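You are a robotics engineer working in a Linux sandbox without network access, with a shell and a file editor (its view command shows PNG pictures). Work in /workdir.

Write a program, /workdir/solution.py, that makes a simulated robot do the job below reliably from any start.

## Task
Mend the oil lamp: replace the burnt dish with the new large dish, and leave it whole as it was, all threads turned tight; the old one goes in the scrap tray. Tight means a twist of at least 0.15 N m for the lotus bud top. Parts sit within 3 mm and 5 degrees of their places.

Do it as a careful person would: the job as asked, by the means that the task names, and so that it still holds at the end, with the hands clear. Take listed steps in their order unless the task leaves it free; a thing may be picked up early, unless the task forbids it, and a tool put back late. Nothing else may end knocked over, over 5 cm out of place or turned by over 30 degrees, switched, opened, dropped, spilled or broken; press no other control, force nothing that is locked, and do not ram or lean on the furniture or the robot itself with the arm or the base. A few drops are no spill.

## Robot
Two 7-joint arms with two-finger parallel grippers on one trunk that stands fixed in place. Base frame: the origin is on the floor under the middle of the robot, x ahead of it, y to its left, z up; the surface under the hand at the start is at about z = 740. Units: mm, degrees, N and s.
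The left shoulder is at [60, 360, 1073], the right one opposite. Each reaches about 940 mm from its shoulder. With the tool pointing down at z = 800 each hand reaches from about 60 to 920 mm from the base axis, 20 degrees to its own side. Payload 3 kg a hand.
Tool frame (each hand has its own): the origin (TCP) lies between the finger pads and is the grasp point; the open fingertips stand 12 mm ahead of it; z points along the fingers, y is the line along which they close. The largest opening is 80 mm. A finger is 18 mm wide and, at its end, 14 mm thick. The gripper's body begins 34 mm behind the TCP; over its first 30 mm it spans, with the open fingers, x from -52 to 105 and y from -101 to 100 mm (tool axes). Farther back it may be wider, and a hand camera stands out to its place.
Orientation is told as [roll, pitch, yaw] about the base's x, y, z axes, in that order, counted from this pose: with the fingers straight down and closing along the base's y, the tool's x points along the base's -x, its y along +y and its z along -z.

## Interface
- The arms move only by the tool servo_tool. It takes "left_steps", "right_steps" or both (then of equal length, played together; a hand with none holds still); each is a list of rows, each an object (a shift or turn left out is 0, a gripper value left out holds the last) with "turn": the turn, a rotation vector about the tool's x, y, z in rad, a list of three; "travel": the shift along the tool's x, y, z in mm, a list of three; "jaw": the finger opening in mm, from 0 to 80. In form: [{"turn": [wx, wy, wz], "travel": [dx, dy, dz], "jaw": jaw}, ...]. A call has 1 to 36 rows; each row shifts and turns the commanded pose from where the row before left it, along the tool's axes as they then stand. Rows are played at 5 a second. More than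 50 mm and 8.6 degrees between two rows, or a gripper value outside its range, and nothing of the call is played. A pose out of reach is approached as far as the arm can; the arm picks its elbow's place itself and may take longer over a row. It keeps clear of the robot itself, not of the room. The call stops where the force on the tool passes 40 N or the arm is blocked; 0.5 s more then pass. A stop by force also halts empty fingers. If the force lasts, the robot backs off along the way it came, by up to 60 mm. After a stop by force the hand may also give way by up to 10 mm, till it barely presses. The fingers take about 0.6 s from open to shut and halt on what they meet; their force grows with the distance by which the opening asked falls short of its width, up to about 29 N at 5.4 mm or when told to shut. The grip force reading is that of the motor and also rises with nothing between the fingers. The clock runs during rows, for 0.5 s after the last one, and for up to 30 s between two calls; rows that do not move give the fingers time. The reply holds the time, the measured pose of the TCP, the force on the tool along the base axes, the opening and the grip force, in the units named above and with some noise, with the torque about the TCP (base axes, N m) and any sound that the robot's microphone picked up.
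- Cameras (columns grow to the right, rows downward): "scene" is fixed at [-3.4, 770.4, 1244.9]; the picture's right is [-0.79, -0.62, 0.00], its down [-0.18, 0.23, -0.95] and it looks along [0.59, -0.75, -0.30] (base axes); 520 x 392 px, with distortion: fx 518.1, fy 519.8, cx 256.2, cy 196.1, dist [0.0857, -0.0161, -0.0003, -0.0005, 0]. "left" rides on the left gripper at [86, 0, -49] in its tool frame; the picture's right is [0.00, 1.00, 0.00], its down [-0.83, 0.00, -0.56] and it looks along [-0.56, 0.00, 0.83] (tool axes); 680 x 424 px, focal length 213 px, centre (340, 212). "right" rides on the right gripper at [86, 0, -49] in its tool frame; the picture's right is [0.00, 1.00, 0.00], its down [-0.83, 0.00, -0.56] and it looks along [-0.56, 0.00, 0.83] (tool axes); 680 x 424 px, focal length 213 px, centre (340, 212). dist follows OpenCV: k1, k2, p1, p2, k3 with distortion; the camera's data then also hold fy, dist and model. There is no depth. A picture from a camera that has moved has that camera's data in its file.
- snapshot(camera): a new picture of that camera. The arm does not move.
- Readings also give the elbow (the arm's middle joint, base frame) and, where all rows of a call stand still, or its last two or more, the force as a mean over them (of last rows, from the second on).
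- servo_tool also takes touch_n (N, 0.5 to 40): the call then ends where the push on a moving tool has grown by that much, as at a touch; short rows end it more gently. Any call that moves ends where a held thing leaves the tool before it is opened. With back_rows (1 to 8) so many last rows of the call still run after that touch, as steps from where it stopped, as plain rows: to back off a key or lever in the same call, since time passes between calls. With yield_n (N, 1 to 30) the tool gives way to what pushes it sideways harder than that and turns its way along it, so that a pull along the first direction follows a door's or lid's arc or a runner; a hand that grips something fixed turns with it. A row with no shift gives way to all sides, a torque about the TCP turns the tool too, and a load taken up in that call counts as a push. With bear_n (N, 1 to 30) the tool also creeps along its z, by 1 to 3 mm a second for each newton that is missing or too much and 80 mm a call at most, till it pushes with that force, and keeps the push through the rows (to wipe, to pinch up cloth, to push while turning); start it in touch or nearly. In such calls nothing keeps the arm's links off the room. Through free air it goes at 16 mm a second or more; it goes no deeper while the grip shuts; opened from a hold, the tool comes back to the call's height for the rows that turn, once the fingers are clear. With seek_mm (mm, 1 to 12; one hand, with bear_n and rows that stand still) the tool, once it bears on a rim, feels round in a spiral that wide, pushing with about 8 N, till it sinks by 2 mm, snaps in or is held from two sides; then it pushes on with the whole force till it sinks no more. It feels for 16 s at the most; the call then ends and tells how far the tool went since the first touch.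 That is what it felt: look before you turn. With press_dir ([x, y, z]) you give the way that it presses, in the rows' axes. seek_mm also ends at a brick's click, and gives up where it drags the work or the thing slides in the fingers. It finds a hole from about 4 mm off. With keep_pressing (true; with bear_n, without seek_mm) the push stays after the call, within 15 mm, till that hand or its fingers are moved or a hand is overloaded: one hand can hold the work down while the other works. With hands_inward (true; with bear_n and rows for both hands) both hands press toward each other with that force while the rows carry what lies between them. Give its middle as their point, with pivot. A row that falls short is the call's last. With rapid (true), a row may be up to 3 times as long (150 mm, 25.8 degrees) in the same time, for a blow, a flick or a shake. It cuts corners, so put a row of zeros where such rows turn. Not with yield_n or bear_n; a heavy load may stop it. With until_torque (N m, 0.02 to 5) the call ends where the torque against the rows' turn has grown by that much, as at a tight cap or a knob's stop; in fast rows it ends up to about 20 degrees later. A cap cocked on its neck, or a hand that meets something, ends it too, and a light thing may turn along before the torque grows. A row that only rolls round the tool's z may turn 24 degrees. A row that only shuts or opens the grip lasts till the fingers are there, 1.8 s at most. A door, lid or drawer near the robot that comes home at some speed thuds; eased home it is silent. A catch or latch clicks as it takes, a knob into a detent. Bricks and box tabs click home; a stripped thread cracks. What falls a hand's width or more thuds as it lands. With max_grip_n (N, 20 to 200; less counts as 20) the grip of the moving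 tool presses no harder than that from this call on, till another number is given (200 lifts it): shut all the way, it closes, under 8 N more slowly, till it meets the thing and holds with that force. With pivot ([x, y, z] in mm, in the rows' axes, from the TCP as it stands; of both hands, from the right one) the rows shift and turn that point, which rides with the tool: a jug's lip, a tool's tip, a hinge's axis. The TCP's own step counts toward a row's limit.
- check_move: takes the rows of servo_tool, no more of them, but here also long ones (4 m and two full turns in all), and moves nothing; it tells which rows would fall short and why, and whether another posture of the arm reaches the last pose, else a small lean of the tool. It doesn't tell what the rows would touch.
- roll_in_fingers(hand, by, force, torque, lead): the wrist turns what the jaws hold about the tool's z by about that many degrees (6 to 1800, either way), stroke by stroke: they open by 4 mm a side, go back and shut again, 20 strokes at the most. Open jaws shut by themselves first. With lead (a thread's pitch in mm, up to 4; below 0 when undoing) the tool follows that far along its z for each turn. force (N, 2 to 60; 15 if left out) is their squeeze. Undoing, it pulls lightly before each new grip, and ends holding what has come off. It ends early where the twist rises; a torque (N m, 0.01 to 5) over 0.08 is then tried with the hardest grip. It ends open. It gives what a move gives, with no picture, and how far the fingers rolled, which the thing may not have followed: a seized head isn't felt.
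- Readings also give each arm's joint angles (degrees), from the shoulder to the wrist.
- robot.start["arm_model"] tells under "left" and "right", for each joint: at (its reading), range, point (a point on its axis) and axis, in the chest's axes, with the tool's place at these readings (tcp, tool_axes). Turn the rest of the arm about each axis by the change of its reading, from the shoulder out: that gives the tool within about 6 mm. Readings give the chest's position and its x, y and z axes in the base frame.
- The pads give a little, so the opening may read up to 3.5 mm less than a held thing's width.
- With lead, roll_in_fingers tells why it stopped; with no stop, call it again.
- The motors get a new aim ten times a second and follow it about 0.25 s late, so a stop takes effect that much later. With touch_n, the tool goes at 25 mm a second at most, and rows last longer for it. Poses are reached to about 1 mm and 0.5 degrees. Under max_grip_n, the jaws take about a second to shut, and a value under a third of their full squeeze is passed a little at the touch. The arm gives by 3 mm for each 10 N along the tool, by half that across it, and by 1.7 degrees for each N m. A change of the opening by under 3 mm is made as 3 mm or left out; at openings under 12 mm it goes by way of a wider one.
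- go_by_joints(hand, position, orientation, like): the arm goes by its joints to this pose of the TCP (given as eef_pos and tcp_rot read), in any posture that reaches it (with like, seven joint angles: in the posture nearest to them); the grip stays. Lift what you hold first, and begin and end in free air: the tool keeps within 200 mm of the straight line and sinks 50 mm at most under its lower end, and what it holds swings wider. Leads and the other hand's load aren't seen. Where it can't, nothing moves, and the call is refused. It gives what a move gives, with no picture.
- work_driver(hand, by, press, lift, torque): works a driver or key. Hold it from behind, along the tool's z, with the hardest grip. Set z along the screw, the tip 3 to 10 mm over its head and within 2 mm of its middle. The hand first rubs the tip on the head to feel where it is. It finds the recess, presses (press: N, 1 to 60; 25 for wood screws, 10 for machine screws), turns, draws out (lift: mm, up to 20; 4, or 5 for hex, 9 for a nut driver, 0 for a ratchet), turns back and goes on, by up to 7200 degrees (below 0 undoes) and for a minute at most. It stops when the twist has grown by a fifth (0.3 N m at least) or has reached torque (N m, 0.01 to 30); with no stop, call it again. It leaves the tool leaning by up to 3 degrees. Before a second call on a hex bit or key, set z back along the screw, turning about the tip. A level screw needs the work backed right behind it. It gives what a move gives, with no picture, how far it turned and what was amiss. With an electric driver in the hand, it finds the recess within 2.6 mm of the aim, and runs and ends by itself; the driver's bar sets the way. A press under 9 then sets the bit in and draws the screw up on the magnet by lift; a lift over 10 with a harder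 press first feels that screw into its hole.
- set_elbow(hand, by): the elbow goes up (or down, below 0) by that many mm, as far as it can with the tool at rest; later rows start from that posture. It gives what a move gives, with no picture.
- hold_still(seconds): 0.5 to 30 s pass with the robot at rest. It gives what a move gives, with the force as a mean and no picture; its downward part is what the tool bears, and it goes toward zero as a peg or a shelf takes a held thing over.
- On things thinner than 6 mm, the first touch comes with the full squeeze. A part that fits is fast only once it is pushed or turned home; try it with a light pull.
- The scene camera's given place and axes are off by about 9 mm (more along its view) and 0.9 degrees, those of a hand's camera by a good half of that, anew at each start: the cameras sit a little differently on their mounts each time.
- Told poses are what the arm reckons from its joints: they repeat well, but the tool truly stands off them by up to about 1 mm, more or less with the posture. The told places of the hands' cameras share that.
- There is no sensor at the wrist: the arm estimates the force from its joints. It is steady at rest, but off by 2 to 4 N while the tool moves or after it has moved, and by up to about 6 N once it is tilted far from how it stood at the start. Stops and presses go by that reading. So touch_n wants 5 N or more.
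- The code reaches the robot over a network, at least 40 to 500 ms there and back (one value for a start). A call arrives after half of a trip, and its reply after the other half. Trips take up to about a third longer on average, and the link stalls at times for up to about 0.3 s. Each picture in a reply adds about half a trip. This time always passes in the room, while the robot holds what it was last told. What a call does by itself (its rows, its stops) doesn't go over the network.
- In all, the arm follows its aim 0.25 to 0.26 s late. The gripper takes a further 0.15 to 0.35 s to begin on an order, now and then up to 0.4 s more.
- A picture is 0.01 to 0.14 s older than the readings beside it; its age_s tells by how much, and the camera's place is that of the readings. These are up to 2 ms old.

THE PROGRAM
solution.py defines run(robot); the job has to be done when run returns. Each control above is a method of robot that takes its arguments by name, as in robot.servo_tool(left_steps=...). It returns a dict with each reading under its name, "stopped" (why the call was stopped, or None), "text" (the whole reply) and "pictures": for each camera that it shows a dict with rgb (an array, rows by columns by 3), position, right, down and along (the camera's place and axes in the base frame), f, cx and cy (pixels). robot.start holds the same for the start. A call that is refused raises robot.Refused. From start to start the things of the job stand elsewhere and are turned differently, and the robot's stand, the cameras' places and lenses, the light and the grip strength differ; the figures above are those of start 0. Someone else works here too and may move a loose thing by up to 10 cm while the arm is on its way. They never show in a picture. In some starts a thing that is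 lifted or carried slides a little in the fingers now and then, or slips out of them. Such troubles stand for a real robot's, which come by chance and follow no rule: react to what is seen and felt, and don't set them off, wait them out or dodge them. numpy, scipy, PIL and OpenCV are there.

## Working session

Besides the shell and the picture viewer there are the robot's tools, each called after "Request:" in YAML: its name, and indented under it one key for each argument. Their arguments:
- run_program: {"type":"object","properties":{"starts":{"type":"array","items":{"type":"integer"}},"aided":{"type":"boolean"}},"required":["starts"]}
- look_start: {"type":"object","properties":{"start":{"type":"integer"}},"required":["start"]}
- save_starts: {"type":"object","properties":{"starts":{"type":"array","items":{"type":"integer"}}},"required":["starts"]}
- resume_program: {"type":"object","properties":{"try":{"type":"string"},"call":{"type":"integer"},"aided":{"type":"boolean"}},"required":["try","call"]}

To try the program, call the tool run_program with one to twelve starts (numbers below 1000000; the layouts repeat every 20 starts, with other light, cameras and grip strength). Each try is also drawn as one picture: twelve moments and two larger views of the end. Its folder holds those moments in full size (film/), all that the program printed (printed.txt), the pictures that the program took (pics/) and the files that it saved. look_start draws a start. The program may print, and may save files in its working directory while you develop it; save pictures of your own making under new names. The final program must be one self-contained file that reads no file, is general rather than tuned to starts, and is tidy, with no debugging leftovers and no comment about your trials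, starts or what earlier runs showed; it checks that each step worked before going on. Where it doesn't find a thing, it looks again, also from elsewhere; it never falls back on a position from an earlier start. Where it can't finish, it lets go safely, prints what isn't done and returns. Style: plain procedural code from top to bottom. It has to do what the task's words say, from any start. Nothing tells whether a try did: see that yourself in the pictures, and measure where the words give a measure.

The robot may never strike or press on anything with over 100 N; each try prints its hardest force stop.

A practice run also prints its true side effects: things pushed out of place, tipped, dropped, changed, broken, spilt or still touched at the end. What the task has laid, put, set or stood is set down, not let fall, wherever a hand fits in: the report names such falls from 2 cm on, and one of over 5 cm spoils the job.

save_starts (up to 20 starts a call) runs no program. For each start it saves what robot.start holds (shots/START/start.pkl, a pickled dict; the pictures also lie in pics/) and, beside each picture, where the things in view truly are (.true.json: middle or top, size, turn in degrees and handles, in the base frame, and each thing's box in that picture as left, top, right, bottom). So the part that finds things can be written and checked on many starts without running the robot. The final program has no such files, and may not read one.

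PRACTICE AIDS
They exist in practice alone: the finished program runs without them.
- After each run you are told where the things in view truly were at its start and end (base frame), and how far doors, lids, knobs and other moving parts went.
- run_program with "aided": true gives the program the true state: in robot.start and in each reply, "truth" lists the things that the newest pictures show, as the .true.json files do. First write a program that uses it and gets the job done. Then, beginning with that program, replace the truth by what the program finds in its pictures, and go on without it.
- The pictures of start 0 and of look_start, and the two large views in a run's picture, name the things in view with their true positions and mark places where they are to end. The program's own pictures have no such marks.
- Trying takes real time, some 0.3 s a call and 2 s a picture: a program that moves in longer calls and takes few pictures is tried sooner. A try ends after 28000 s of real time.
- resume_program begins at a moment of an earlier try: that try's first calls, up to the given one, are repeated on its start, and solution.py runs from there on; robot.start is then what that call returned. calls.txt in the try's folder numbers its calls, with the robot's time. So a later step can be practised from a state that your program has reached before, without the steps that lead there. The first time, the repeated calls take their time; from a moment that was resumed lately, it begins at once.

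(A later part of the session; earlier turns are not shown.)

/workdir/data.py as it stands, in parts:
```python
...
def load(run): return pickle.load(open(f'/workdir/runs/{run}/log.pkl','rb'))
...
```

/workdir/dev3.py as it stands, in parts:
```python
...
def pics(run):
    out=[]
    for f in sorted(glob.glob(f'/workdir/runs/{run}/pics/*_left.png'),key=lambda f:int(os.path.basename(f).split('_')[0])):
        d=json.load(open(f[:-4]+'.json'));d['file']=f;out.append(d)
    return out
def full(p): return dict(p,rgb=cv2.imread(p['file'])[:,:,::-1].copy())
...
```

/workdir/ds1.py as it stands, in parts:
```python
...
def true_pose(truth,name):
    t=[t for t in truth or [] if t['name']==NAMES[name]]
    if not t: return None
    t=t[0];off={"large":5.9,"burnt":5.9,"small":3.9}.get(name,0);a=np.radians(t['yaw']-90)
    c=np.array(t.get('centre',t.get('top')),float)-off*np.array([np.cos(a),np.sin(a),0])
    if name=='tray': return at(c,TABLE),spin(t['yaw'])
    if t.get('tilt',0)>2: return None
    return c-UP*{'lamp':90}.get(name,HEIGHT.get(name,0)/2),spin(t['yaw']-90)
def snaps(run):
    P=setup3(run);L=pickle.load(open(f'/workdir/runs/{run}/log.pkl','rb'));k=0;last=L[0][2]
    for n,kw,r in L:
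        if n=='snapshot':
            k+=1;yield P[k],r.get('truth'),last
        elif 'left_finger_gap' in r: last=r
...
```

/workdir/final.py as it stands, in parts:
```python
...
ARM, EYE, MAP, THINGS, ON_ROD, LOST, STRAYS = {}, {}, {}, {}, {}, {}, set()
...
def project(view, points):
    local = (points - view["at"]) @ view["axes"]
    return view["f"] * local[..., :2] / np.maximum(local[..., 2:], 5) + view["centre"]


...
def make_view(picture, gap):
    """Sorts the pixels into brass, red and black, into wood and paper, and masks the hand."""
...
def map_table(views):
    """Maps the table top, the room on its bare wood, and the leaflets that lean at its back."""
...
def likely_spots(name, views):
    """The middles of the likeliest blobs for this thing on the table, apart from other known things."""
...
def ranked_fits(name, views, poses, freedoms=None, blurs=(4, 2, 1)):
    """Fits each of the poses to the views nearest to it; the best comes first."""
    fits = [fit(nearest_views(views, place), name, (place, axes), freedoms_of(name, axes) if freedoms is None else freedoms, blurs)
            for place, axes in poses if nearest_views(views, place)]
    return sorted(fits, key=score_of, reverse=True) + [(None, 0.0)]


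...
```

Request:
run_program:
  starts: [120,121,122,123]
  aided: true

```text
start 120: the program ran to its end; ended at 325 s after 158 calls; force stops 0; side effects: none; picture: runs/020_start120/film.png
truly, at the start (base frame, mm): oil lamp foot middle [542.0, 201.0, 830.0], turned 108.0 degrees; lamp stem middle [542.0, 201.0, 793.0], turned 108.0 degrees; large dish middle [642.0, -61.0, 754.0], turned 103.0 degrees; lamp spool middle [542.0, 201.0, 850.0], turned 108.0 degrees; small dish middle [545.0, 202.0, 877.0], turned 108.0 degrees; red enamel bead middle [542.0, 201.0, 900.0], turned 108.0 degrees; lotus bud top middle [542.0, 201.0, 929.0], turned 108.0 degrees; burnt dish middle [547.0, 203.0, 823.0], turned 108.0 degrees; scrap top [495.0, -29.0, 744.0], turned -5.0 degrees; red gift box right inner wall middle [453.0, 509.0, 741.0], turned to 0.0 degrees (shut 90.0, open 0.0); red gift box right wall top middle [453.0, 540.0, 741.0], turned to 0.0 degrees (shut 90.0, open 0.0); red gift box right back ear middle [535.0, 582.0, 741.0], turned to 0.0 degrees (shut 90.0, open 0.0); red gift box right lid wing middle [618.0, 592.0, 741.0], turned to 0.0 degrees (shut 90.0, open 0.0); scrap tray middle [495.0, -29.0, 755.0], turned -5.0 degrees; red gift box right outer wall middle [453.0, 573.0, 741.0], turned to -0.0 degrees (shut 90.0, open 0.0)
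truly, at the end (base frame, mm): oil lamp foot middle [542.0, 202.0, 830.0], turned 108.0 degrees; lamp stem middle [542.0, 202.0, 793.0], turned 108.0 degrees; large dish middle [642.0, -61.0, 754.0], turned 103.0 degrees; lamp spool middle [521.0, 420.0, 753.0], turned 130.0 degrees; small dish middle [622.0, 364.0, 754.0], turned 170.0 degrees; red enamel bead middle [461.0, 359.0, 749.0], turned 129.0 degrees; lotus bud top middle [403.0, 140.0, 760.0], turned -84.0 degrees; burnt dish middle [501.0, -28.0, 758.0], turned 90.0 degrees; scrap top [495.0, -29.0, 744.0], turned -5.0 degrees; scrap tray middle [495.0, -29.0, 755.0], turned -5.0 degrees
truly, parts that move: red gift box right inner wall turns from 90 (shut) to 0 (open) degrees: 0 at the start, 0 to 0 on the way, 0 at the end; red gift box right wall top turns from 90 (shut) to 0 (open) degrees: 0 at the start, 0 to 0 on the way, 0 at the end; red gift box right back ear turns from 90 (shut) to 0 (open) degrees: 0 at the start, 0 to 0 on the way, 0 at the end; red gift box right lid wing turns from 90 (shut) to 0 (open) degrees: 0 at the start, 0 to 0 on the way, 0 at the end; red gift box right outer wall turns from 90 (shut) to 0 (open) degrees: -0 at the start, -0 to -0 on the way, -0 at the end; red gift box right front ear turns from 90 (shut) to 0 (open) degrees: -0 at the start, -0 to -0 on the way, -0 at the end; red gift box back wall turns from 90 (shut) to 0 (open) degrees: -0 at the start, -0 to -0 on the way, -0 at the end
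Mishap: injected slip
Mishap: injected slip
Stopped, as the hand has no room to take the top. Not done: the large is not on the lamp, the spool is not on the lamp, the small is not on the lamp, the bead is not on the lamp, the top is not on the lamp, the top is not tight.

start 121: the program ran to its end; ended at 1198 s after 613 calls; force stops 0; side effects: none; picture: runs/020_start121/film.png
truly, at the start (base frame, mm): oil lamp foot middle [523.0, 137.0, 830.0], turned 120.0 degrees; large dish middle [712.0, -83.0, 754.0], turned 105.0 degrees; lamp spool middle [523.0, 137.0, 850.0], turned 120.0 degrees; small dish middle [527.0, 139.0, 877.0], turned 120.0 degrees; red enamel bead middle [523.0, 137.0, 900.0], turned 120.0 degrees; lotus bud top middle [523.0, 137.0, 929.0], turned 120.0 degrees; burnt dish middle [528.0, 140.0, 823.0], turned 120.0 degrees; scrap top [521.0, -100.0, 744.0], turned -90.0 degrees; red gift box right inner wall middle [553.0, 459.0, 741.0], turned to 0.0 degrees (shut 90.0, open 0.0); red gift box right wall top middle [553.0, 490.0, 741.0], turned to 0.0 degrees (shut 90.0, open 0.0); red gift box right outer wall middle [553.0, 523.0, 741.0], turned to -0.0 degrees (shut 90.0, open 0.0); red gift box right back ear middle [635.0, 532.0, 741.0], turned to 0.0 degrees (shut 90.0, open 0.0); red gift box right front ear middle [472.0, 532.0, 741.0], turned to -0.0 degrees (shut 90.0, open 0.0)
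truly, at the end (base frame, mm): oil lamp foot middle [566.0, 409.0, 832.0], turned 133.0 degrees; large dish middle [570.0, 413.0, 825.0], turned 137.0 degrees; small dish middle [562.0, 406.0, 879.0], turned -80.0 degrees; red enamel bead middle [566.0, 405.0, 902.0], turned 161.0 degrees; lotus bud top middle [566.0, 405.0, 931.0], turned 133.0 degrees; burnt dish middle [528.0, -98.0, 758.0], turned 129.0 degrees; scrap top [521.0, -100.0, 744.0], turned -90.0 degrees; red gift box middle [553.0, 651.0, 742.0], turned -90.0 degrees; red gift box right outer wall middle [553.0, 523.0, 742.0], turned to 0.1 degrees (shut 90.0, open 0.0); red gift box back wall middle [636.0, 651.0, 742.0], turned to 0.0 degrees (shut 90.0, open 0.0); red gift box right back ear middle [635.0, 532.0, 742.0], turned to -0.0 degrees (shut 90.0, open 0.0); red gift box right wall top middle [553.0, 491.0, 742.0], turned to -0.4 degrees (shut 90.0, open 0.0); red gift box front wall middle [470.0, 651.0, 742.0], turned to 0.1 degrees (shut 90.0, open 0.0); red gift box right front ear middle [471.0, 532.0, 742.0], turned to 0.0 degrees (shut 90.0, open 0.0); red gift box right inner wall middle [553.0, 459.0, 742.0], turned to -0.0 degrees (shut 90.0, open 0.0); red gift box lid middle [717.0, 651.0, 742.0], turned to 0.0 degrees (shut 90.0, open 0.0)
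truly, parts that move: red gift box right inner wall turns from 90 (shut) to 0 (open) degrees: 0 at the start, 0 to 0.6 on the way, -0 at the end; red gift box right wall top turns from 90 (shut) to 0 (open) degrees: 0 at the start, -0.7 to 0 on the way, -0.4 at the end; red gift box right outer wall turns from 90 (shut) to 0 (open) degrees: -0 at the start, -0.2 to 0.2 on the way, 0.1 at the end; red gift box right back ear turns from 90 (shut) to 0 (open) degrees: 0 at the start, 0 to 0 on the way, -0 at the end; red gift box right front ear turns from 90 (shut) to 0 (open) degrees: -0 at the start, -0 to -0 on the way, 0 at the end; red gift box right lid wing turns from 90 (shut) to 0 (open) degrees: 0 at the start, 0 to 0 on the way, -0 at the end; red gift box front wall turns from 90 (shut) to 0 (open) degrees: 0 at the start, 0 to 0.2 on the way, 0.1 at the end; red gift box back wall turns from 90 (shut) to 0 (open) degrees: -0 at the start, -0 to 0.4 on the way, 0 at the end
Mishap: injected slip
Mishap: injected slip
Mishap: the lamp has moved
Mishap: the lamp has moved
Mishap: the lamp has moved
Mishap: the lamp has moved
Mishap: the lamp has moved
Mishap: the lamp has moved
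Mishap: the lamp has moved
Mishap: the lamp has moved
Mishap: the lamp has moved
Stopped, as too much has gone wrong. Not done: the top is not tight.

start 122: the program ran to its end; ended at 709 s after 308 calls; force stops 0; side effects: none; picture: runs/020_start122/film.png
truly, at the start (base frame, mm): oil lamp foot middle [497.0, 92.0, 830.0], turned 113.0 degrees; lamp stem middle [497.0, 92.0, 793.0], turned 113.0 degrees; large dish middle [585.0, -121.0, 754.0], turned 96.0 degrees; lamp spool middle [497.0, 92.0, 850.0], turned 113.0 degrees; small dish middle [500.0, 94.0, 877.0], turned 113.0 degrees; red enamel bead middle [497.0, 92.0, 900.0], turned 113.0 degrees; lotus bud top middle [497.0, 92.0, 929.0], turned 113.0 degrees; burnt dish middle [502.0, 95.0, 823.0], turned 113.0 degrees; scrap top [371.0, -150.0, 744.0], turned -90.0 degrees; scrap tray middle [371.0, -150.0, 755.0], turned -90.0 degrees; red gift box right lid wing middle [569.0, 492.0, 741.0], turned to 0.0 degrees (shut 90.0, open 0.0); oil lamp leaflet middle [779.0, 13.0, 873.0], turned -86.0 degrees; red gift box right back ear middle [485.0, 481.0, 741.0], turned to 0.0 degrees (shut 90.0, open 0.0)
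truly, at the end (base frame, mm): oil lamp foot middle [497.0, 92.0, 830.0], turned 113.0 degrees; lamp stem middle [497.0, 92.0, 793.0], turned 113.0 degrees; large dish middle [494.0, 86.0, 823.0], turned -31.0 degrees; lamp spool middle [497.0, 91.0, 850.0], turned 121.0 degrees; small dish middle [501.0, 93.0, 877.0], turned 113.0 degrees; red enamel bead middle [497.0, 91.0, 900.0], turned 113.0 degrees; lotus bud top middle [497.0, 92.0, 929.0], turned -120.0 degrees; burnt dish middle [380.0, -152.0, 758.0], turned 90.0 degrees; scrap top [371.0, -150.0, 744.0], turned -90.0 degrees; scrap tray middle [371.0, -150.0, 755.0], turned -90.0 degrees; oil lamp leaflet middle [779.0, 13.0, 873.0], turned -86.0 degrees
truly, parts that move: red gift box right lid wing turns from 90 (shut) to 0 (open) degrees: 0 at the start, 0 to 0 on the way, 0 at the end; red gift box right back ear turns from 90 (shut) to 0 (open) degrees: 0 at the start, 0 to 0 on the way, 0 at the end; red gift box right inner wall turns from 90 (shut) to 0 (open) degrees: 0 at the start, 0 to 0 on the way, 0 at the end; red gift box right wall top turns from 90 (shut) to 0 (open) degrees: 0 at the start, 0 to 0 on the way, 0 at the end; red gift box right outer wall turns from 90 (shut) to 0 (open) degrees: -0 at the start, -0 to -0 on the way, -0 at the end; red gift box right front ear turns from 90 (shut) to 0 (open) degrees: -0 at the start, -0 to -0 on the way, -0 at the end; red gift box back wall turns from 90 (shut) to 0 (open) degrees: -0 at the start, -0 to -0 on the way, -0 at the end; red gift box lid turns from 90 (shut) to 0 (open) degrees: -0 at the start, -0 to -0 on the way, -0 at the end
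Mishap: injected slip
The top is tight; after the last steps it still bore up to 0.21 N m

start 123: the program ran to its end; ended at 483 s after 289 calls; force stops 0; side effects: none; picture: runs/020_start123/film.png
truly, at the start (base frame, mm): oil lamp foot middle [687.0, 269.0, 830.0], turned 75.0 degrees; lamp stem middle [687.0, 269.0, 793.0], turned 75.0 degrees; large dish middle [718.0, 5.0, 754.0], turned 77.0 degrees; lamp spool middle [687.0, 269.0, 850.0], turned 75.0 degrees; small dish middle [691.0, 268.0, 877.0], turned 75.0 degrees; red enamel bead middle [687.0, 269.0, 900.0], turned 75.0 degrees; lotus bud top middle [687.0, 269.0, 929.0], turned 75.0 degrees; burnt dish middle [693.0, 268.0, 823.0], turned 75.0 degrees; scrap top [521.0, 0.0, 744.0], turned -90.0 degrees; scrap tray middle [521.0, 0.0, 755.0], turned -90.0 degrees
truly, at the end (base frame, mm): oil lamp foot middle [536.0, 454.0, 830.0], turned 81.0 degrees; lamp stem middle [536.0, 454.0, 793.0], turned 83.0 degrees; large dish middle [884.0, 463.0, 754.0], turned 130.0 degrees; lamp spool middle [460.0, 580.0, 753.0], turned -72.0 degrees; small dish middle [724.0, 499.0, 754.0], turned 91.0 degrees; red enamel bead middle [599.0, 420.0, 749.0], turned 88.0 degrees; lotus bud top middle [560.0, 201.0, 760.0], turned -114.0 degrees; burnt dish middle [528.0, -5.0, 758.0], turned 51.0 degrees; scrap top [521.0, 0.0, 744.0], turned -90.0 degrees; oil lamp leaflet middle [936.0, 139.0, 873.0], turned -98.0 degrees; red gift box right lid wing middle [719.0, 642.0, 741.0], turned to 0.0 degrees (shut 90.0, open 0.0); gift box leaflet middle [946.0, 786.0, 873.0], turned -90.0 degrees
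truly, parts that move: red gift box right inner wall turns from 90 (shut) to 0 (open) degrees: 0 at the start, 0 to 0 on the way, 0 at the end; red gift box right wall top turns from 90 (shut) to 0 (open) degrees: 0 at the start, 0 to 0 on the way, 0 at the end; red gift box right back ear turns from 90 (shut) to 0 (open) degrees: 0 at the start, 0 to 0 on the way, 0 at the end; red gift box right lid wing turns from 90 (shut) to 0 (open) degrees: 0 at the start, 0 to 0 on the way, 0 at the end; red gift box right outer wall turns from 90 (shut) to 0 (open) degrees: -0 at the start, -0 to -0 on the way, -0 at the end; red gift box right front ear turns from 90 (shut) to 0 (open) degrees: -0 at the start, -0 to -0 on the way, -0 at the end; red gift box lid turns from 90 (shut) to 0 (open) degrees: -0 at the start, -0 to -0 on the way, -0 at the end; red gift box back wall turns from 90 (shut) to 0 (open) degrees: -0 at the start, -0 to -0 on the way, -0 at the end
Mishap: injected slip
Mishap: injected slip
Mishap: the hand has no room to take the bead
Mishap: something lies under the large
Mishap: the hand finds no way to bring the large to the table
Mishap: the hand finds no way to bring the large to the table
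Mishap: the hand finds no way to bring the large to the table
Mishap: the hand finds no way to bring the large to the table
Mishap: the hand finds no way to bring the large to the table
Mishap: the hand finds no way to bring the large to the table
Mishap: the hand finds no way to bring the large to the table
Stopped, as too much has gone wrong. Not done: the large is not on the lamp, the spool is not on the lamp, the small is not on the lamp, the bead is not on the lamp, the top is not on the lamp, the top is not tight.
Letting go where the hand is: the hand finds no way to bring the large to the table
```

```bash
cd /workdir && grep -vE "twist" runs/020_start123/out.txt | cut -c1-190 | head -90
```

```text
   0.0 plan {('bead', 'rod'): 38, ('burnt', 'rod'): 40}
  14.7   fallen lamp 6 s0.66 err [2.2, 1.1, 0.0] yaw -0.5 tilt 0.0/0 [([687.0, 269.0, 830.0], 0)]
  14.7   locate lamp True s0.66 err [2.2, 1.1, 0.0] yaw -0.5 tilt 0.0/0
  14.7   fallen tray 6 s0.58 err [3.0, 0.1, 0.0] yaw -35.9 tilt 0.0/None [(None, None)]
  14.7   locate tray True s0.58 err [3.0, 0.1, 0.0] yaw -35.9 tilt 0.0/None
  14.7   fallen large 6 s0.67 err [2.6, 0.8, 0.0] yaw -0.0 tilt 0.0/0 [([718.0, 5.0, 754.0], 0)]
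  14.7   locate large True s0.67 err [2.6, 0.8, 0.0] yaw -0.0 tilt 0.0/0
  14.7   choose [689.2, 270.1, 927.5] b247 l0
  34.5   locate lamp True s0.67 err [1.7, 1.4, 0.0] yaw -0.5 tilt 0.0/0
  38.2   feel False 927.5 [689.0, 270.8, 927.4] [1.4, 2.9, 1.6]
  38.2   locate lamp True s0.51 err [1.6, 1.4, 0.0] yaw -0.4 tilt 0.0/0
  39.5   locate lamp True s0.53 err [1.7, 1.6, 0.0] yaw -0.2 tilt 0.0/0
  41.9   locate lamp True s0.53 err [0.6, 0.3, 0.0] yaw -0.2 tilt 0.0/0
  44.3   locate lamp True s0.57 err [0.1, 2.4, 0.0] yaw -0.5 tilt 0.0/0
  45.9   locate lamp True s0.55 err [0.9, 1.4, 0.0] yaw -0.6 tilt 0.0/0
  56.2   locate lamp True s0.54 err [0.6, 1.2, -0.0] yaw -0.5 tilt 0.0/0
  65.8   locate lamp True s0.57 err [1.1, 1.6, 0.0] yaw -0.5 tilt 0.0/0
  75.7   locate lamp True s0.56 err [0.8, 1.3, 0.0] yaw -0.5 tilt 0.0/0
  84.8   locate lamp True s0.56 err [1.0, 0.1, 0.0] yaw -0.5 tilt 0.0/0
  93.5   locate lamp True s0.56 err [0.9, 0.6, 0.0] yaw -0.5 tilt 0.0/0
 102.3   locate lamp True s0.56 err [1.0, 0.5, 0.0] yaw -0.5 tilt 0.0/0
 111.0   locate lamp True s0.55 err [0.9, 0.6, -0.0] yaw -0.4 tilt 0.0/0
 120.2   locate lamp True s0.54 err [1.2, 1.0, -0.0] yaw -0.6 tilt 0.0/0
 126.1   feel False 941.3 [688.0, 271.0, 941.5] [2.8, 1.9, -1.3]
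 127.3 took top call 64
 127.3   choose [560.4, 200.4, 758.5] b244 l-0
 130.6   hold  s0.61/0.61 fit err [0.7, -0.6, 1.8] yaw 20.0 tilt 0.0/0 | kept err [0.7, -0.6, 0.0] yaw 20.0 tilt 0.0/0 gap 26.9
 134.9   feel True 750.5 [560.3, 201.3, 758.1] [0.9, 2.6, 3.3]
 138.3   locate top True s0.58 err [0.3, 0.6, 0.0] yaw 20.0 tilt 0.0/0
 138.3 LAID top table call 73
 138.3   choose [688.2, 271.0, 904.0] b247 l0
 141.2   locate lamp True s0.64 err [0.6, 0.4, -0.0] yaw -0.5 tilt 0.0/0
 144.9   feel False 904.0 [687.7, 270.5, 904.6] [0.4, 2.6, 2.0]
 144.9   locate lamp True s0.56 err [0.8, 0.9, -0.0] yaw -0.4 tilt 0.0/0
 146.7   STOP injected slip
 150.1 take RAISED injected slip
 156.9   fallen bead 3 s0.40 err [119.9, 408.1, -145.6] yaw 27.9 tilt 90.0/0 [([687.0, 270.0, 900.0], 0)]
 156.9   choose [687.8, 270.9, 904.0] b247 l0
 167.3   locate lamp True s0.63 err [0.0, 0.5, -0.0] yaw -0.5 tilt 0.0/0
 171.1   feel False 904.0 [687.1, 270.9, 904.8] [1.4, 0.6, 2.4]
 171.1   locate lamp True s0.55 err [0.8, 1.0, -0.0] yaw -0.5 tilt 0.0/0
 174.8 took bead call 95
 174.8 found bead False call 95
 174.8   choose [599.9, 419.5, 753.4] b248 l-0
 177.7   hold  s0.69/0.72 fit err [1.5, 1.3, -2.4] yaw 2.0 tilt 0.0/0 | kept err [1.5, 1.3, -0.7] yaw 2.0 tilt 0.0/0 gap 27.7
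 181.9   feel True 745.4 [599.0, 419.4, 753.0] [-0.3, 1.9, 2.3]
 185.3   locate bead True s0.93 err [-0.4, 0.3, 0.0] yaw 2.0 tilt 0.0/0
 185.3 LAID bead table call 104
 185.3   choose [687.8, 271.0, 892.0] b275 l40
 188.6   locate lamp True s0.62 err [0.9, 0.2, -0.0] yaw -0.6 tilt 0.0/0
 192.5   feel False 892.0 [687.7, 270.1, 892.4] [2.9, 2.6, 4.1]
 192.5   locate lamp True s0.67 err [0.6, -0.1, -0.0] yaw -0.3 tilt 0.0/0
 195.6 took small call 112
 195.6   choose [740.1, 440.1, 769.6] b275 l40
 198.5   hold  s0.84/0.86 fit err [0.5, 0.4, 0.9] yaw -0.6 tilt 0.0/0 | kept err [0.4, 0.7, -0.2] yaw -0.6 tilt 0.0/0 gap 23.0
 203.2   feel True 761.6 [740.3, 441.3, 769.1] [1.6, 2.5, 1.4]
 206.6   locate small True s0.73 err [-0.1, 0.2, 0.0] yaw 0.2 tilt 0.0/0
 206.6 LAID small table call 121
 206.6   choose [687.6, 269.9, 854.0] b275 l40
 209.6   locate lamp True s0.79 err [0.4, 0.6, -0.0] yaw -0.2 tilt 0.0/0
 214.1   feel False 854.0 [687.1, 270.5, 854.7] [1.4, 2.2, -0.2]
 214.1   locate lamp True s0.72 err [0.8, 0.8, -0.0] yaw -0.4 tilt 0.0/0
 217.6 took spool call 129
 217.6   choose [540.1, 319.7, 757.7] b287 l40
 220.5   hold  s0.69/0.69 fit err [1.1, 1.3, -0.6] yaw 0.9 tilt 0.0/1 | kept err [0.9, 2.1, -0.3] yaw 0.9 tilt 0.0/1 gap 23.0
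 224.7   feel True 749.7 [540.7, 319.7, 757.7] [1.4, 3.1, 0.5]
 228.1   locate spool True s0.67 err [0.1, 0.0, 0.0] yaw 1.0 tilt 0.0/0
 228.1 LAID spool table call 138
 228.1   choose [687.8, 270.8, 836.0] b275 l40
 231.1   locate lamp True s0.86 err [0.8, 0.3, -0.0] yaw -0.2 tilt 0.0/0
 235.8   feel False 836.0 [688.0, 270.6, 836.0] [1.0, 1.6, 1.1]
 235.8   locate lamp True s0.60 err [0.4, 0.4, -0.0] yaw -0.6 tilt 0.0/0
 237.7   STOP injected slip
 241.1 take RAISED injected slip
 248.9   fallen burnt 3 s0.18 err [-2.8, 259.7, -231.0] yaw 10.0 tilt 0.0/2 [([783.0, 287.0, 985.0], 2)]
 260.4   fallen burnt 5 s0.18 err [346.6, 610.1, -229.0] yaw -18.0 tilt 0.0/1 [([431.0, -67.0, 983.0], 1)]
 272.7   fallen burnt 8 s0.14 err [83.1, 73.0, -225.0] yaw -0.8 tilt 0.0/2 [([566.0, 440.0, 979.0], 2)]
 272.7   choose [687.4, 270.4, 836.0] b275 l40
 280.8   fallen lamp 1 s0.10 err [-105.1, -323.2, 0.0] yaw 2.3 tilt 0.0/0 [([536.0, 454.0, 830.0], 0)]
 280.8   locate lamp False s0.00 
 286.4   fallen lamp 1 s0.70 err [-2.1, 1.0, 0.0] yaw 12.0 tilt 0.0/0 [([536.0, 454.0, 830.0], 0)]
 286.4   locate lamp True s0.70 err [-2.1, 1.0, 0.0] yaw 12.0 tilt 0.0/0
 286.4   choose [533.9, 455.0, 836.0] b275 l40
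 290.9   locate lamp True s0.73 err [0.1, 0.7, 0.0] yaw 12.1 tilt 0.0/0
 295.5   feel False 836.0 [536.2, 454.3, 836.0] [0.1, 2.4, 1.6]
 295.5   locate lamp True s0.65 err [-0.0, 1.2, 0.0] yaw 11.7 tilt 0.0/0
 299.8 took burnt call 175
 299.8 found burnt False call 175
 299.8   choose [523.5, -0.8, 771.2] b282 l40
 302.4   hold  s0.81/0.81 fit err [0.9, 0.9, 1.1] yaw -0.4 tilt 0.0/0 | kept err [1.3, 1.6, -0.1] yaw -0.4 tilt 0.0/0 gap 23.0
```

```bash
cd /workdir && grep -vE "twist|feel|hold|locate lamp True" runs/020_start123/out.txt | cut -c1-190 | sed -n '38,62p'; echo; grep -vE "twist|feel|hold|locate lamp True" runs/020_start121/out.txt | cut -c1-190 | sed -n '1p;8,75p'
```

```text
 272.7   choose [687.4, 270.4, 836.0] b275 l40
 280.8   fallen lamp 1 s0.10 err [-105.1, -323.2, 0.0] yaw 2.3 tilt 0.0/0 [([536.0, 454.0, 830.0], 0)]
 280.8   locate lamp False s0.00 
 286.4   fallen lamp 1 s0.70 err [-2.1, 1.0, 0.0] yaw 12.0 tilt 0.0/0 [([536.0, 454.0, 830.0], 0)]
 286.4   choose [533.9, 455.0, 836.0] b275 l40
 299.8 took burnt call 175
 299.8 found burnt False call 175
 299.8   choose [523.5, -0.8, 771.2] b282 l40
 302.4   locate tray True s0.56 err [2.8, -0.3, 0.0] yaw 35.3 tilt 0.0/None
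 312.7   locate burnt True s0.54 err [0.7, 0.9, 0.0] yaw -0.3 tilt 0.0/0
 312.7 LAID burnt tray call 184
 312.7   choose [714.9, 7.1, 764.0] b303 l40
 316.7   locate large True s0.75 err [0.9, 1.1, 0.0] yaw -0.1 tilt 0.0/0
 320.4   locate large True s0.82 err [1.2, 0.3, 0.0] yaw -0.5 tilt 0.0/0
 322.2 took large call 191
 322.2   choose [535.7, 455.7, 833.2] b280 l40
 351.2   sits True s0.73 err [0.4, -1.8, 0.0] yaw -0.6 tilt 0.0/0 rel 1.8
 351.2 PUT large call 202
 351.2   choose [541.1, 319.0, 757.0] b121 l40
 360.7   locate spool True s0.66 err [0.1, 1.2, 0.0] yaw 1.0 tilt 0.0/0
 364.3   locate spool True s0.75 err [0.7, 0.6, 0.0] yaw 1.0 tilt 0.0/0
 366.8 took spool call 211
 366.8   choose [536.1, 455.0, 853.6] b283 l40
 387.4 PUT spool call 220
 387.4   choose [740.0, 440.2, 769.0] b275 l40

   0.0 plan {('small', 'table'): 63, ('burnt', 'rod'): 56, ('large', 'rod'): 46}
 134.6 took top call 63
 134.6   choose [698.9, 138.7, 757.6] b249 l0
 146.6   locate top True s0.54 err [-1.5, -0.7, 0.0] yaw -23.0 tilt 0.0/0
 146.6 LAID top table call 72
 146.6   choose [522.0, 136.8, 904.0] b247 l0
 159.0 took bead call 81
 159.0   choose [459.9, 299.8, 753.0] b259 l-0
 170.8   locate bead True s0.91 err [-0.9, -1.3, 0.0] yaw 1.0 tilt 0.0/0
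 170.8 LAID bead table call 90
 170.8   choose [522.4, 137.2, 892.0] b275 l40
 182.6 took small call 98
 182.6   choose [660.0, 260.1, 769.4] b268 l40
 195.4   locate small True s0.71 err [-0.8, -1.1, 0.0] yaw 0.1 tilt 0.0/0
 195.4 LAID small table call 107
 195.4   choose [521.7, 136.5, 854.0] b275 l40
 207.8 took spool call 115
 207.8   choose [540.0, 280.1, 757.8] b268 l40
 220.0   locate spool True s0.59 err [-0.7, -0.2, 0.0] yaw -1.0 tilt 0.0/0
 220.0 LAID spool table call 124
 220.0   choose [521.9, 137.0, 836.0] b275 l40
 230.5   STOP injected slip
 234.3 take RAISED injected slip
 243.0   fallen burnt 3 s0.25 err [-59.5, 220.7, -215.0] yaw 15.3 tilt 0.0/1 [([657.0, 161.0, 969.0], 1)]
 254.0   fallen burnt 5 s0.24 err [163.2, 440.7, -215.0] yaw -28.3 tilt 0.0/1 [([435.0, -62.0, 969.0], 1)]
 268.2   fallen burnt 8 s0.20 err [63.5, 42.6, -214.0] yaw -0.1 tilt 0.0/1 [([563.0, 445.0, 968.0], 1)]
 268.2   choose [522.1, 137.3, 836.0] b275 l40
 278.6   fallen lamp 1 s0.09 err [211.6, -618.1, -3.0] yaw -4.0 tilt 0.0/3 [([570.0, 418.0, 833.0], 3)]
 278.6   locate lamp False s0.00 
 283.9   fallen lamp 1 s0.63 err [1.4, 1.9, -3.0] yaw 3.2 tilt 0.0/3 [([570.0, 418.0, 833.0], 3)]
 283.9   choose [571.4, 419.9, 836.0] b275 l40
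 297.5 took burnt call 161
 297.5 found burnt False call 161
 297.5   choose [518.0, -100.3, 770.9] b280 l40
 301.4   locate tray True s0.54 err [1.5, -1.3, 0.0] yaw 35.4 tilt 0.0/None
 301.4   choose [522.5, -101.6, 765.2] b315 l40
 306.7   fallen tray 1 s0.41 err [-3.3, -2.0, 0.0] yaw 35.8 tilt 0.0/None [(None, None)]
 306.7   locate tray True s0.41 err [-3.3, -2.0, 0.0] yaw 35.8 tilt 0.0/None
 320.0   locate burnt True s0.56 err [-0.7, -0.6, 0.0] yaw 0.3 tilt 0.0/0
 320.0 LAID burnt tray call 173
 320.0   choose [707.3, -84.6, 764.0] b296 l40
 324.6   locate large True s0.72 err [-0.3, 0.4, 0.0] yaw -0.0 tilt 0.0/0
 328.8   locate large True s0.84 err [-0.0, -0.1, 0.0] yaw -0.2 tilt 0.0/0
 330.7 took large call 180
 330.7   choose [570.0, 417.6, 833.3] b295 l40
 360.4   sits True s0.62 err [1.9, -2.3, -3.0] yaw -0.7 tilt 0.0/3 rel -0.7
 360.4 PUT large call 191
 360.4   choose [539.3, 279.8, 757.0] b121 l40
 370.7   locate spool True s0.66 err [-0.3, 0.7, 0.0] yaw -1.0 tilt 0.0/0
 374.8   locate spool True s0.70 err [-0.1, -0.2, 0.0] yaw -1.0 tilt 0.0/0
 378.2 took spool call 200
 378.2   choose [570.5, 416.7, 853.3] b280 l40
 408.8 PUT spool call 210
 408.8   choose [660.1, 259.4, 769.0] b121 l40
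 419.5   locate small True s0.55 err [-0.7, -0.9, 0.0] yaw -0.0 tilt 0.0/0
 423.6   locate small True s0.68 err [-0.9, -0.8, 0.0] yaw 0.0 tilt 0.0/0
 425.6 took small call 218
 425.6   choose [570.3, 416.7, 891.8] b266 l40
 425.6   STOP injected slip
 430.2 put_on_rod RAISED injected slip
 443.2   fallen small 3 s0.72 err [0.1, -0.9, 0.0] yaw 0.1 tilt 0.0/0 [([663.0, 263.0, 754.0], 0)]
 443.2 found small False call 226
 443.2   choose [660.1, 259.7, 769.0] b121 l40
 443.2   choose [660.1, 259.7, 769.0] b121 l40
 454.7   locate small True s0.54 err [-0.3, 0.1, 0.0] yaw -0.1 tilt 0.0/0
 458.8   locate small True s0.68 err [-0.8, -0.1, 0.0] yaw -0.1 tilt 0.0/0
 460.6 took small call 234
 460.6   choose [570.3, 417.4, 892.1] b266 l40
 470.3   choose [570.3, 413.7, 892.1] b266 l40
```

```bash
cd /workdir && grep -vE "twist|feel|hold|locate lamp True" runs/020_start120/out.txt | cut -c1-190 | sed -n '1p;7,75p'; echo;  grep -E "plan|fallen|found|RAISED" runs/020_start122/out.txt | cut -c1-190 | sed -n '1p;5,20p'
```

```text
   0.0 plan {('top', 'rod'): 252, ('small', 'rod'): 92}
  17.8   choose [540.2, 200.5, 927.5] b247 l0
 145.3 took top call 63
 145.3   choose [400.2, 140.2, 758.0] b250 l-0
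 145.3   STOP injected slip
 151.6 set_down RAISED injected slip
 161.0   fallen top 3 s0.61 err [566.8, 226.2, -6.4] yaw 8.9 tilt 79.0/0 [([403.0, 140.0, 760.0], 0)]
 161.0 found top False call 71
 161.0   choose None
 161.0   choose [540.9, 202.3, 904.0] b247 l0
 188.9 took bead call 79
 188.9   choose [459.7, 359.2, 753.0] b251 l0
 202.3   locate bead True s0.91 err [-1.2, 0.2, 0.0] yaw 1.0 tilt 0.0/0
 202.3 LAID bead table call 88
 202.3   choose None
 202.3   choose [541.4, 202.9, 892.0] b275 l40
 216.0 took small call 96
 216.0   choose [620.0, 360.2, 769.7] b280 l40
 216.0   STOP injected slip
 220.8 set_down RAISED injected slip
 229.4   fallen small 3 s0.73 err [-1.0, -1.2, 0.0] yaw -0.3 tilt 0.0/0 [([601.0, 291.0, 754.0], 0)]
 229.4 found small False call 104
 229.4   choose [596.8, 287.7, 769.0] b240 l40
 229.4   choose [596.8, 287.7, 769.0] b240 l40
 237.3   locate small True s0.74 err [-1.3, -0.8, 0.0] yaw 0.4 tilt 0.0/0
 244.0   locate small True s0.76 err [-0.6, -0.0, 0.0] yaw 0.1 tilt 0.0/0
 246.4 took small call 112
 246.4   choose [620.0, 359.9, 769.6] b279 l40
 261.6   locate small True s0.75 err [-0.7, -0.5, 0.0] yaw 0.3 tilt 0.0/0
 261.6 LAID small table call 121
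 261.6   choose None
 261.6   choose [540.6, 201.9, 854.0] b275 l40
 275.8 took spool call 129
 275.8   choose [520.0, 419.6, 757.1] b272 l40
 289.4   locate spool True s0.63 err [-0.5, -0.2, 0.0] yaw 0.0 tilt 0.0/0
 289.4 LAID spool table call 138
 289.4   choose None
 289.4   choose [540.4, 202.6, 836.0] b275 l40
 304.8 took burnt call 146
 304.8   choose [494.3, -27.2, 770.7] b281 l40
 307.3   locate tray True s0.66 err [-1.5, 5.2, 0.0] yaw -35.9 tilt 0.0/None
 319.9   locate burnt True s0.62 err [-1.1, 0.6, 0.0] yaw 0.2 tilt 0.0/0
 319.9 LAID burnt tray call 155
 319.9   choose None

   0.0 plan {('small', 'table'): 43, ('burnt', 'table'): 48}
 391.0 put_on_rod RAISED injected slip
 401.0   fallen small 3 s0.75 err [0.6, -1.1, 0.0] yaw -0.0 tilt 0.0/0 [([603.0, 262.0, 754.0], 0)]
 401.0 found small False call 186
 476.4   fallen top 1 s0.44 err [-0.1, -0.9, 0.0] yaw 25.0 tilt 0.0/0 [([340.0, 60.0, 760.0], 0)]
 509.7   fallen lamp 1 s0.42 err [0.0, -0.5, 0.0] yaw 1.0 tilt 0.0/0 [([497.0, 92.0, 830.0], 0)]
 525.2   fallen lamp 1 s0.44 err [0.1, -0.4, 0.0] yaw 0.7 tilt 0.0/0 [([497.0, 92.0, 830.0], 0)]
 540.2   fallen lamp 1 s0.45 err [0.0, -0.7, 0.0] yaw 1.1 tilt 0.0/0 [([497.0, 92.0, 830.0], 0)]
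 557.0   fallen lamp 1 s0.45 err [0.0, -0.6, 0.0] yaw 0.8 tilt 0.0/0 [([497.0, 92.0, 830.0], 0)]
 571.7   fallen lamp 1 s0.44 err [0.2, -0.6, 0.0] yaw 0.8 tilt 0.0/0 [([497.0, 92.0, 830.0], 0)]
 587.5   fallen lamp 1 s0.45 err [0.1, -0.6, 0.0] yaw 0.8 tilt 0.0/0 [([497.0, 92.0, 830.0], 0)]
 602.9   fallen lamp 1 s0.42 err [0.3, -0.6, 0.0] yaw 0.8 tilt 0.0/0 [([497.0, 92.0, 830.0], 0)]
 630.4   fallen lamp 1 s0.39 err [0.1, -0.2, 0.0] yaw 0.5 tilt 0.0/0 [([497.0, 92.0, 830.0], 0)]
 645.6   fallen lamp 1 s0.40 err [0.3, -0.1, 0.0] yaw 0.3 tilt 0.0/0 [([497.0, 92.0, 830.0], 0)]
 661.0   fallen lamp 1 s0.39 err [0.3, -0.2, 0.0] yaw 0.2 tilt 0.0/0 [([497.0, 92.0, 830.0], 0)]
 674.9   fallen lamp 1 s0.41 err [0.5, -0.2, 0.0] yaw 0.2 tilt 0.0/0 [([497.0, 92.0, 830.0], 0)]
 688.7   fallen lamp 1 s0.39 err [0.2, -0.2, 0.0] yaw 0.3 tilt 0.0/0 [([497.0, 92.0, 830.0], 0)]
```

```bash
cd /workdir && cat dev3.py ds1.py; ls runs/020_start120/pics | head -40; grep -n "snapshot" runs/020_start120/calls.txt | sed -n 15,30p | cut -c1-100
```

```text
import glob,json,pickle,os,re
from dev2 import *
def pics(run):
    out=[]
    for f in sorted(glob.glob(f'/workdir/runs/{run}/pics/*_left.png'),key=lambda f:int(os.path.basename(f).split('_')[0])):
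        d=json.load(open(f[:-4]+'.json'));d['file']=f;out.append(d)
    return out
def full(p): return dict(p,rgb=cv2.imread(p['file'])[:,:,::-1].copy())
def setup3(run):
    P=pics(run)
    for d in (THINGS,ON_ROD,MAP,EYE): d.clear()
    x=np.array([0,1.,0]);al=np.array([-0.5592,0,0.829]);EYE['mount']=(np.array([86.,0,-49]),np.column_stack([x,np.cross(al,x),al]))
    L=load(RUNS[0]);e=[e for e in L if e['cam']=='left'][0];p,R=toolpose(e['S']);c,C=told_camera(e['pic']);EYE['mount']=(R.T@(c-p),R.T@C)
    calibrate([full(p) for p in P[:6]])
    ON_ROD.update({n:h for n,h in SEATS.items() if n!='large'})
    return P
def clock_of(run): return [float(l.split()[1]) for l in open(f'/workdir/runs/{run}/calls.txt') if 'snapshot' in l]
from dev3 import *
NAMES = dict(lamp="oil lamp foot", large="large dish", burnt="burnt dish", small="small dish", spool="lamp spool", bead="red enamel bead", top="lotus bud top", tray="scrap")
def true_pose(truth,name):
    t=[t for t in truth or [] if t['name']==NAMES[name]]
    if not t: return None
    t=t[0];off={"large":5.9,"burnt":5.9,"small":3.9}.get(name,0);a=np.radians(t['yaw']-90)
    c=np.array(t.get('centre',t.get('top')),float)-off*np.array([np.cos(a),np.sin(a),0])
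    if name=='tray': return at(c,TABLE),spin(t['yaw'])
    if t.get('tilt',0)>2: return None
    return c-UP*{'lamp':90}.get(name,HEIGHT.get(name,0)/2),spin(t['yaw']-90)
def snaps(run):
    P=setup3(run);L=pickle.load(open(f'/workdir/runs/{run}/log.pkl','rb'));k=0;last=L[0][2]
    for n,kw,r in L:
        if n=='snapshot':
            k+=1;yield P[k],r.get('truth'),last
        elif 'left_finger_gap' in r: last=r
if __name__=='__main__':
    out=[]
    for run in ['016_start0','016_start3','016_start12','016_start16']:
        for p,truth,S in snaps(run):
            lamp=true_pose(truth,'lamp');tool=np.array(S['left_eef_pos']);v=None
            for name in('large','small','burnt','spool','bead','top'):
                tp=true_pose(truth,name)
                if tp is None or (lamp is not None and apart(tp[0],lamp[0])<8 and tp[0][2]<915): continue
                d=np.linalg.norm(tp[0]-tool)
                if d>130: continue
                if v is None:
                    v=make_view(full(p),S['left_finger_gap']);v['colours']=(v['colours']*255).astype(np.uint8);del v['ground']
                kind='held' if S['left_finger_gap']<GRIPS[name][1]+3 and d<40 else 'grip' if d<40 else 'hover'
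                if kind=='hover' and S['left_finger_gap']<30: continue
                out.append(dict(run=run,file=p['file'],name=name,kind=kind,pose=tp,view=v,clock=S['clock']))
    pickle.dump(out,open('/tmp/ds1.pkl','wb'))
    import collections;print(collections.Counter((o['name'],o['kind']) for o in out))
000_left.json
000_left.png
000_right.json
000_right.png
000_scene.json
000_scene.png
004_left.json
004_left.png
006_left.json
006_left.png
009_left.json
009_left.png
011_left.json
011_left.png
014_left.json
014_left.png
018_left.json
018_left.png
022_left.json
022_left.png
024_left.json
024_left.png
027_left.json
027_left.png
029_left.json
029_left.png
032_left.json
032_left.png
038_left.json
038_left.png
044_left.json
044_left.png
049_left.json
049_left.png
055_left.json
055_left.png
060_left.json
060_left.png
066_left.json
066_left.png
42:42 95.9 s snapshot
46:46 106.0 s snapshot
50:50 115.9 s snapshot
54:54 125.8 s snapshot
58:58 135.9 s snapshot
68:68 155.5 s snapshot
70:70 158.5 s snapshot
72:72 161.4 s snapshot
75:75 179.8 s snapshot
78:78 184.6 s snapshot
83:83 192.8 s snapshot
89:89 202.6 s snapshot
92:92 207.3 s snapshot
95:95 212.1 s snapshot
102:102 223.9 s snapshot
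104:104 226.7 s snapshot
```

```bash
cd /workdir && cat > w1.py <<'E'
from ds1 import *
run='020_start120'
S=list(snaps(run))
P=pics(run)
map_table([make_view(full(p),80) for p in P[:6]])
idx=[i for i,(p,t,s) in enumerate(S) if 150<s['clock']<163]
print([(S[i][0]['file'][-12:],S[i][2]['clock'],S[i][2]['left_finger_gap']) for i in idx])
ims=[]
for i in idx:
    p=S[i][0];v=make_view(full(p),S[i][2]['left_finger_gap']);im=cv2.imread(p['file'])
    for pt,c in (((403,140,760),(0,255,0)),((970,366,753),(0,0,255))):
        q=project(v,np.array(pt,float));cv2.circle(im,tuple(q.astype(int)),14,c,1)
    ims.append(im)
t=cv2.resize((MAP['table']*255).astype(np.uint8)[::-1,::-1],(680,424));ims.append(np.dstack([t]*3))
cv2.imwrite('view/a.png',np.vstack([np.hstack(ims[:2]),np.hstack(ims[2:4])]))
E
python w1.py
```

```text
[('088_left.png', 155.1, 0.0), ('090_left.png', 158.0, 0.0), ('093_left.png', 161.0, 0.0)]
```

View /workdir/view/a.png

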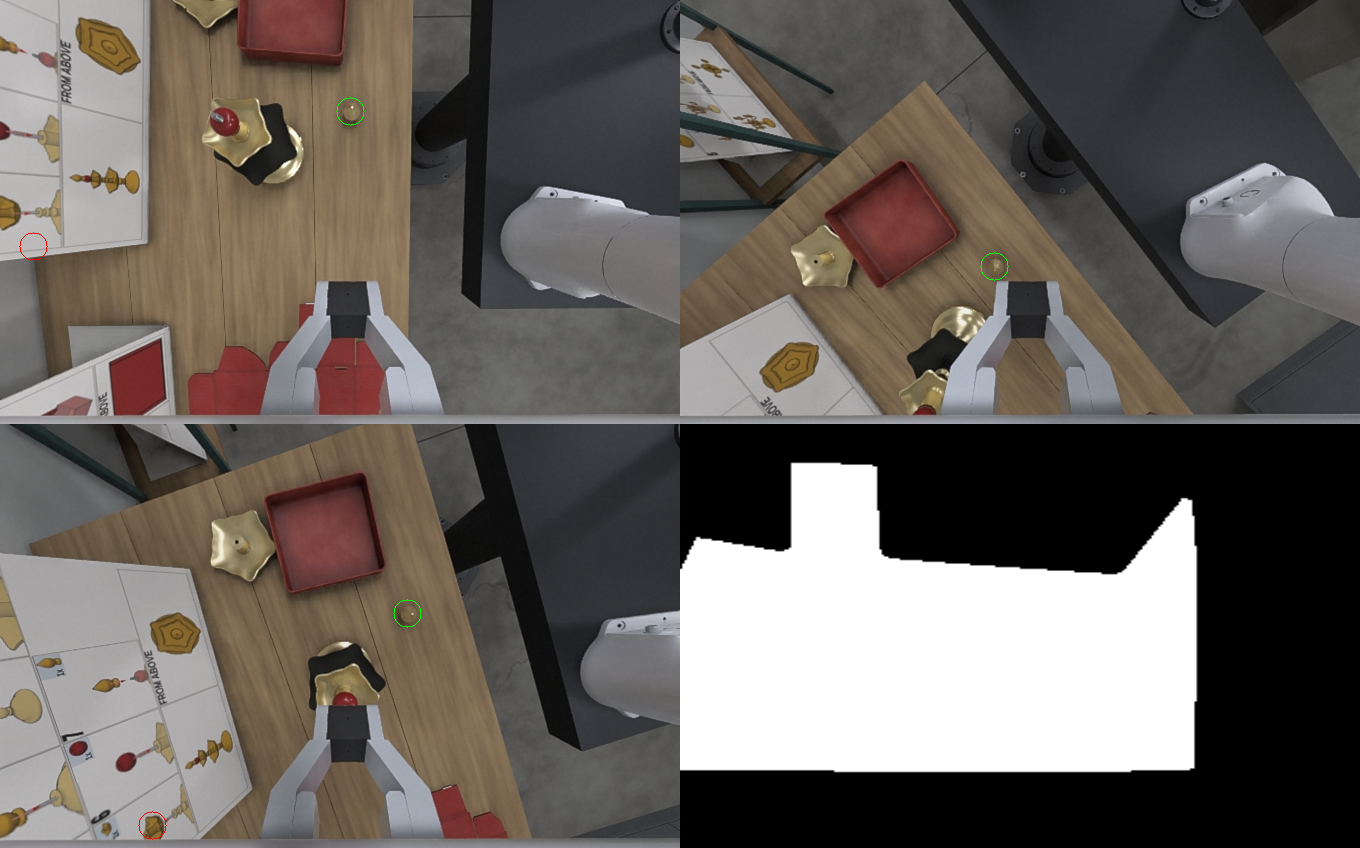

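```bash
cd /workdir && python - <<'E'
import pickle
for run in('020_start121','020_start123'):
    L=pickle.load(open(f'runs/{run}/log.pkl','rb'))
    for n,kw,r in L:
        if r.get('stopped')=='injected slip': print(run,r['clock'],r['left_eef_pos'],r['left_finger_gap'],r['left_grasp_force'],r['left_wrist_force'])
for run in('014_start0','017_start104','017_start108'):
    L=pickle.load(open(f'runs/{run}/log.pkl','rb'))
    for i,(n,kw,r) in enumerate(L):
        if 'left the tool' in str(r.get('stopped')): print(run,L[i-1][2]['clock'],r['clock'],L[i-1][2]['left_eef_pos'],r['left_eef_pos'],r['left_finger_gap'],r['left_grasp_force'],len(kw['left_steps']),r['text'][-200:])
E
cat >> w1.py <<'E'
import ds1
V=[make_view(full(S[i][0]),S[i][2]['left_finger_gap']) for i in idx]
tr=S[idx[0]][1]
del ON_ROD['top']
for n in('lamp','tray','large'):
    THINGS[n]=[true_pose(t,n) for p,t,s in S[:20] if true_pose(t,n) is not None][0]
print(likely_spots('top',V))
print(ranked_fits('top',V,[(np.array([403,140,740.]),np.eye(3))])[0])
for v in V: print(ranked_fits('top',[v],[(np.array([403,140,740.]),np.eye(3))])[0][1])
cv2.imwrite('view/a.png',np.hstack([cv2.resize(np.vstack([(v['colours'][int(q[1])-30:int(q[1])+30,int(q[0])-30:int(q[0])+30,::-1]*255).astype(np.uint8),cv2.imread(S[i][0]['file'])[int(q[1])-30:int(q[1])+30,int(q[0])-30:int(q[0])+30]]),None,fx=5,fy=5,interpolation=0) for i,v in zip(idx,V) for q in [project(v,np.array([403,140,760.]))]]))
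E
head -5 dev2.py; python w1.py
```

```text
020_start121 234.3 [522.2, 137.0, 892.8] 5.9 35.1 [2.3, -0.6, -0.9]
020_start121 430.2 [661.0, 259.7, 831.3] 0.0 27.2 [-1.5, 0.5, 0.1]
020_start123 150.1 [687.4, 270.4, 942.0] 0.0 18.2 [2.3, 1.4, 2.8]
020_start123 241.1 [687.7, 270.4, 876.3] 5.9 24.9 [-0.5, 2.5, 1.2]
from data import *
import cv2,sys,time
exec(open('/workdir/src/a_vision.py').read())
def toolpose(S): return np.array(S['left_eef_pos']),rpy2R(S['left_tcp_rot'])
def setup(L):
[('088_left.png', 155.1, 0.0), ('090_left.png', 158.0, 0.0), ('093_left.png', 161.0, 0.0)]
[array([400., 144., 740.]), array([512., 248., 740.]), array([968., 372., 740.]), array([596., 216., 740.])]
((array([401.28971642, 141.1609272 , 740.        ]), array([[1., 0., 0.],
       [0., 1., 0.],
       [0., 0., 1.]])), 0.3530314862728119)
0.3288534879684448
0.42871883511543274
0.33159229159355164Traceback (most recent call last):
  File "<stdin>", line 7, in <module>
FileNotFoundError: [Errno 2] No such file or directory: 'runs/014_start0/log.pkl'
```

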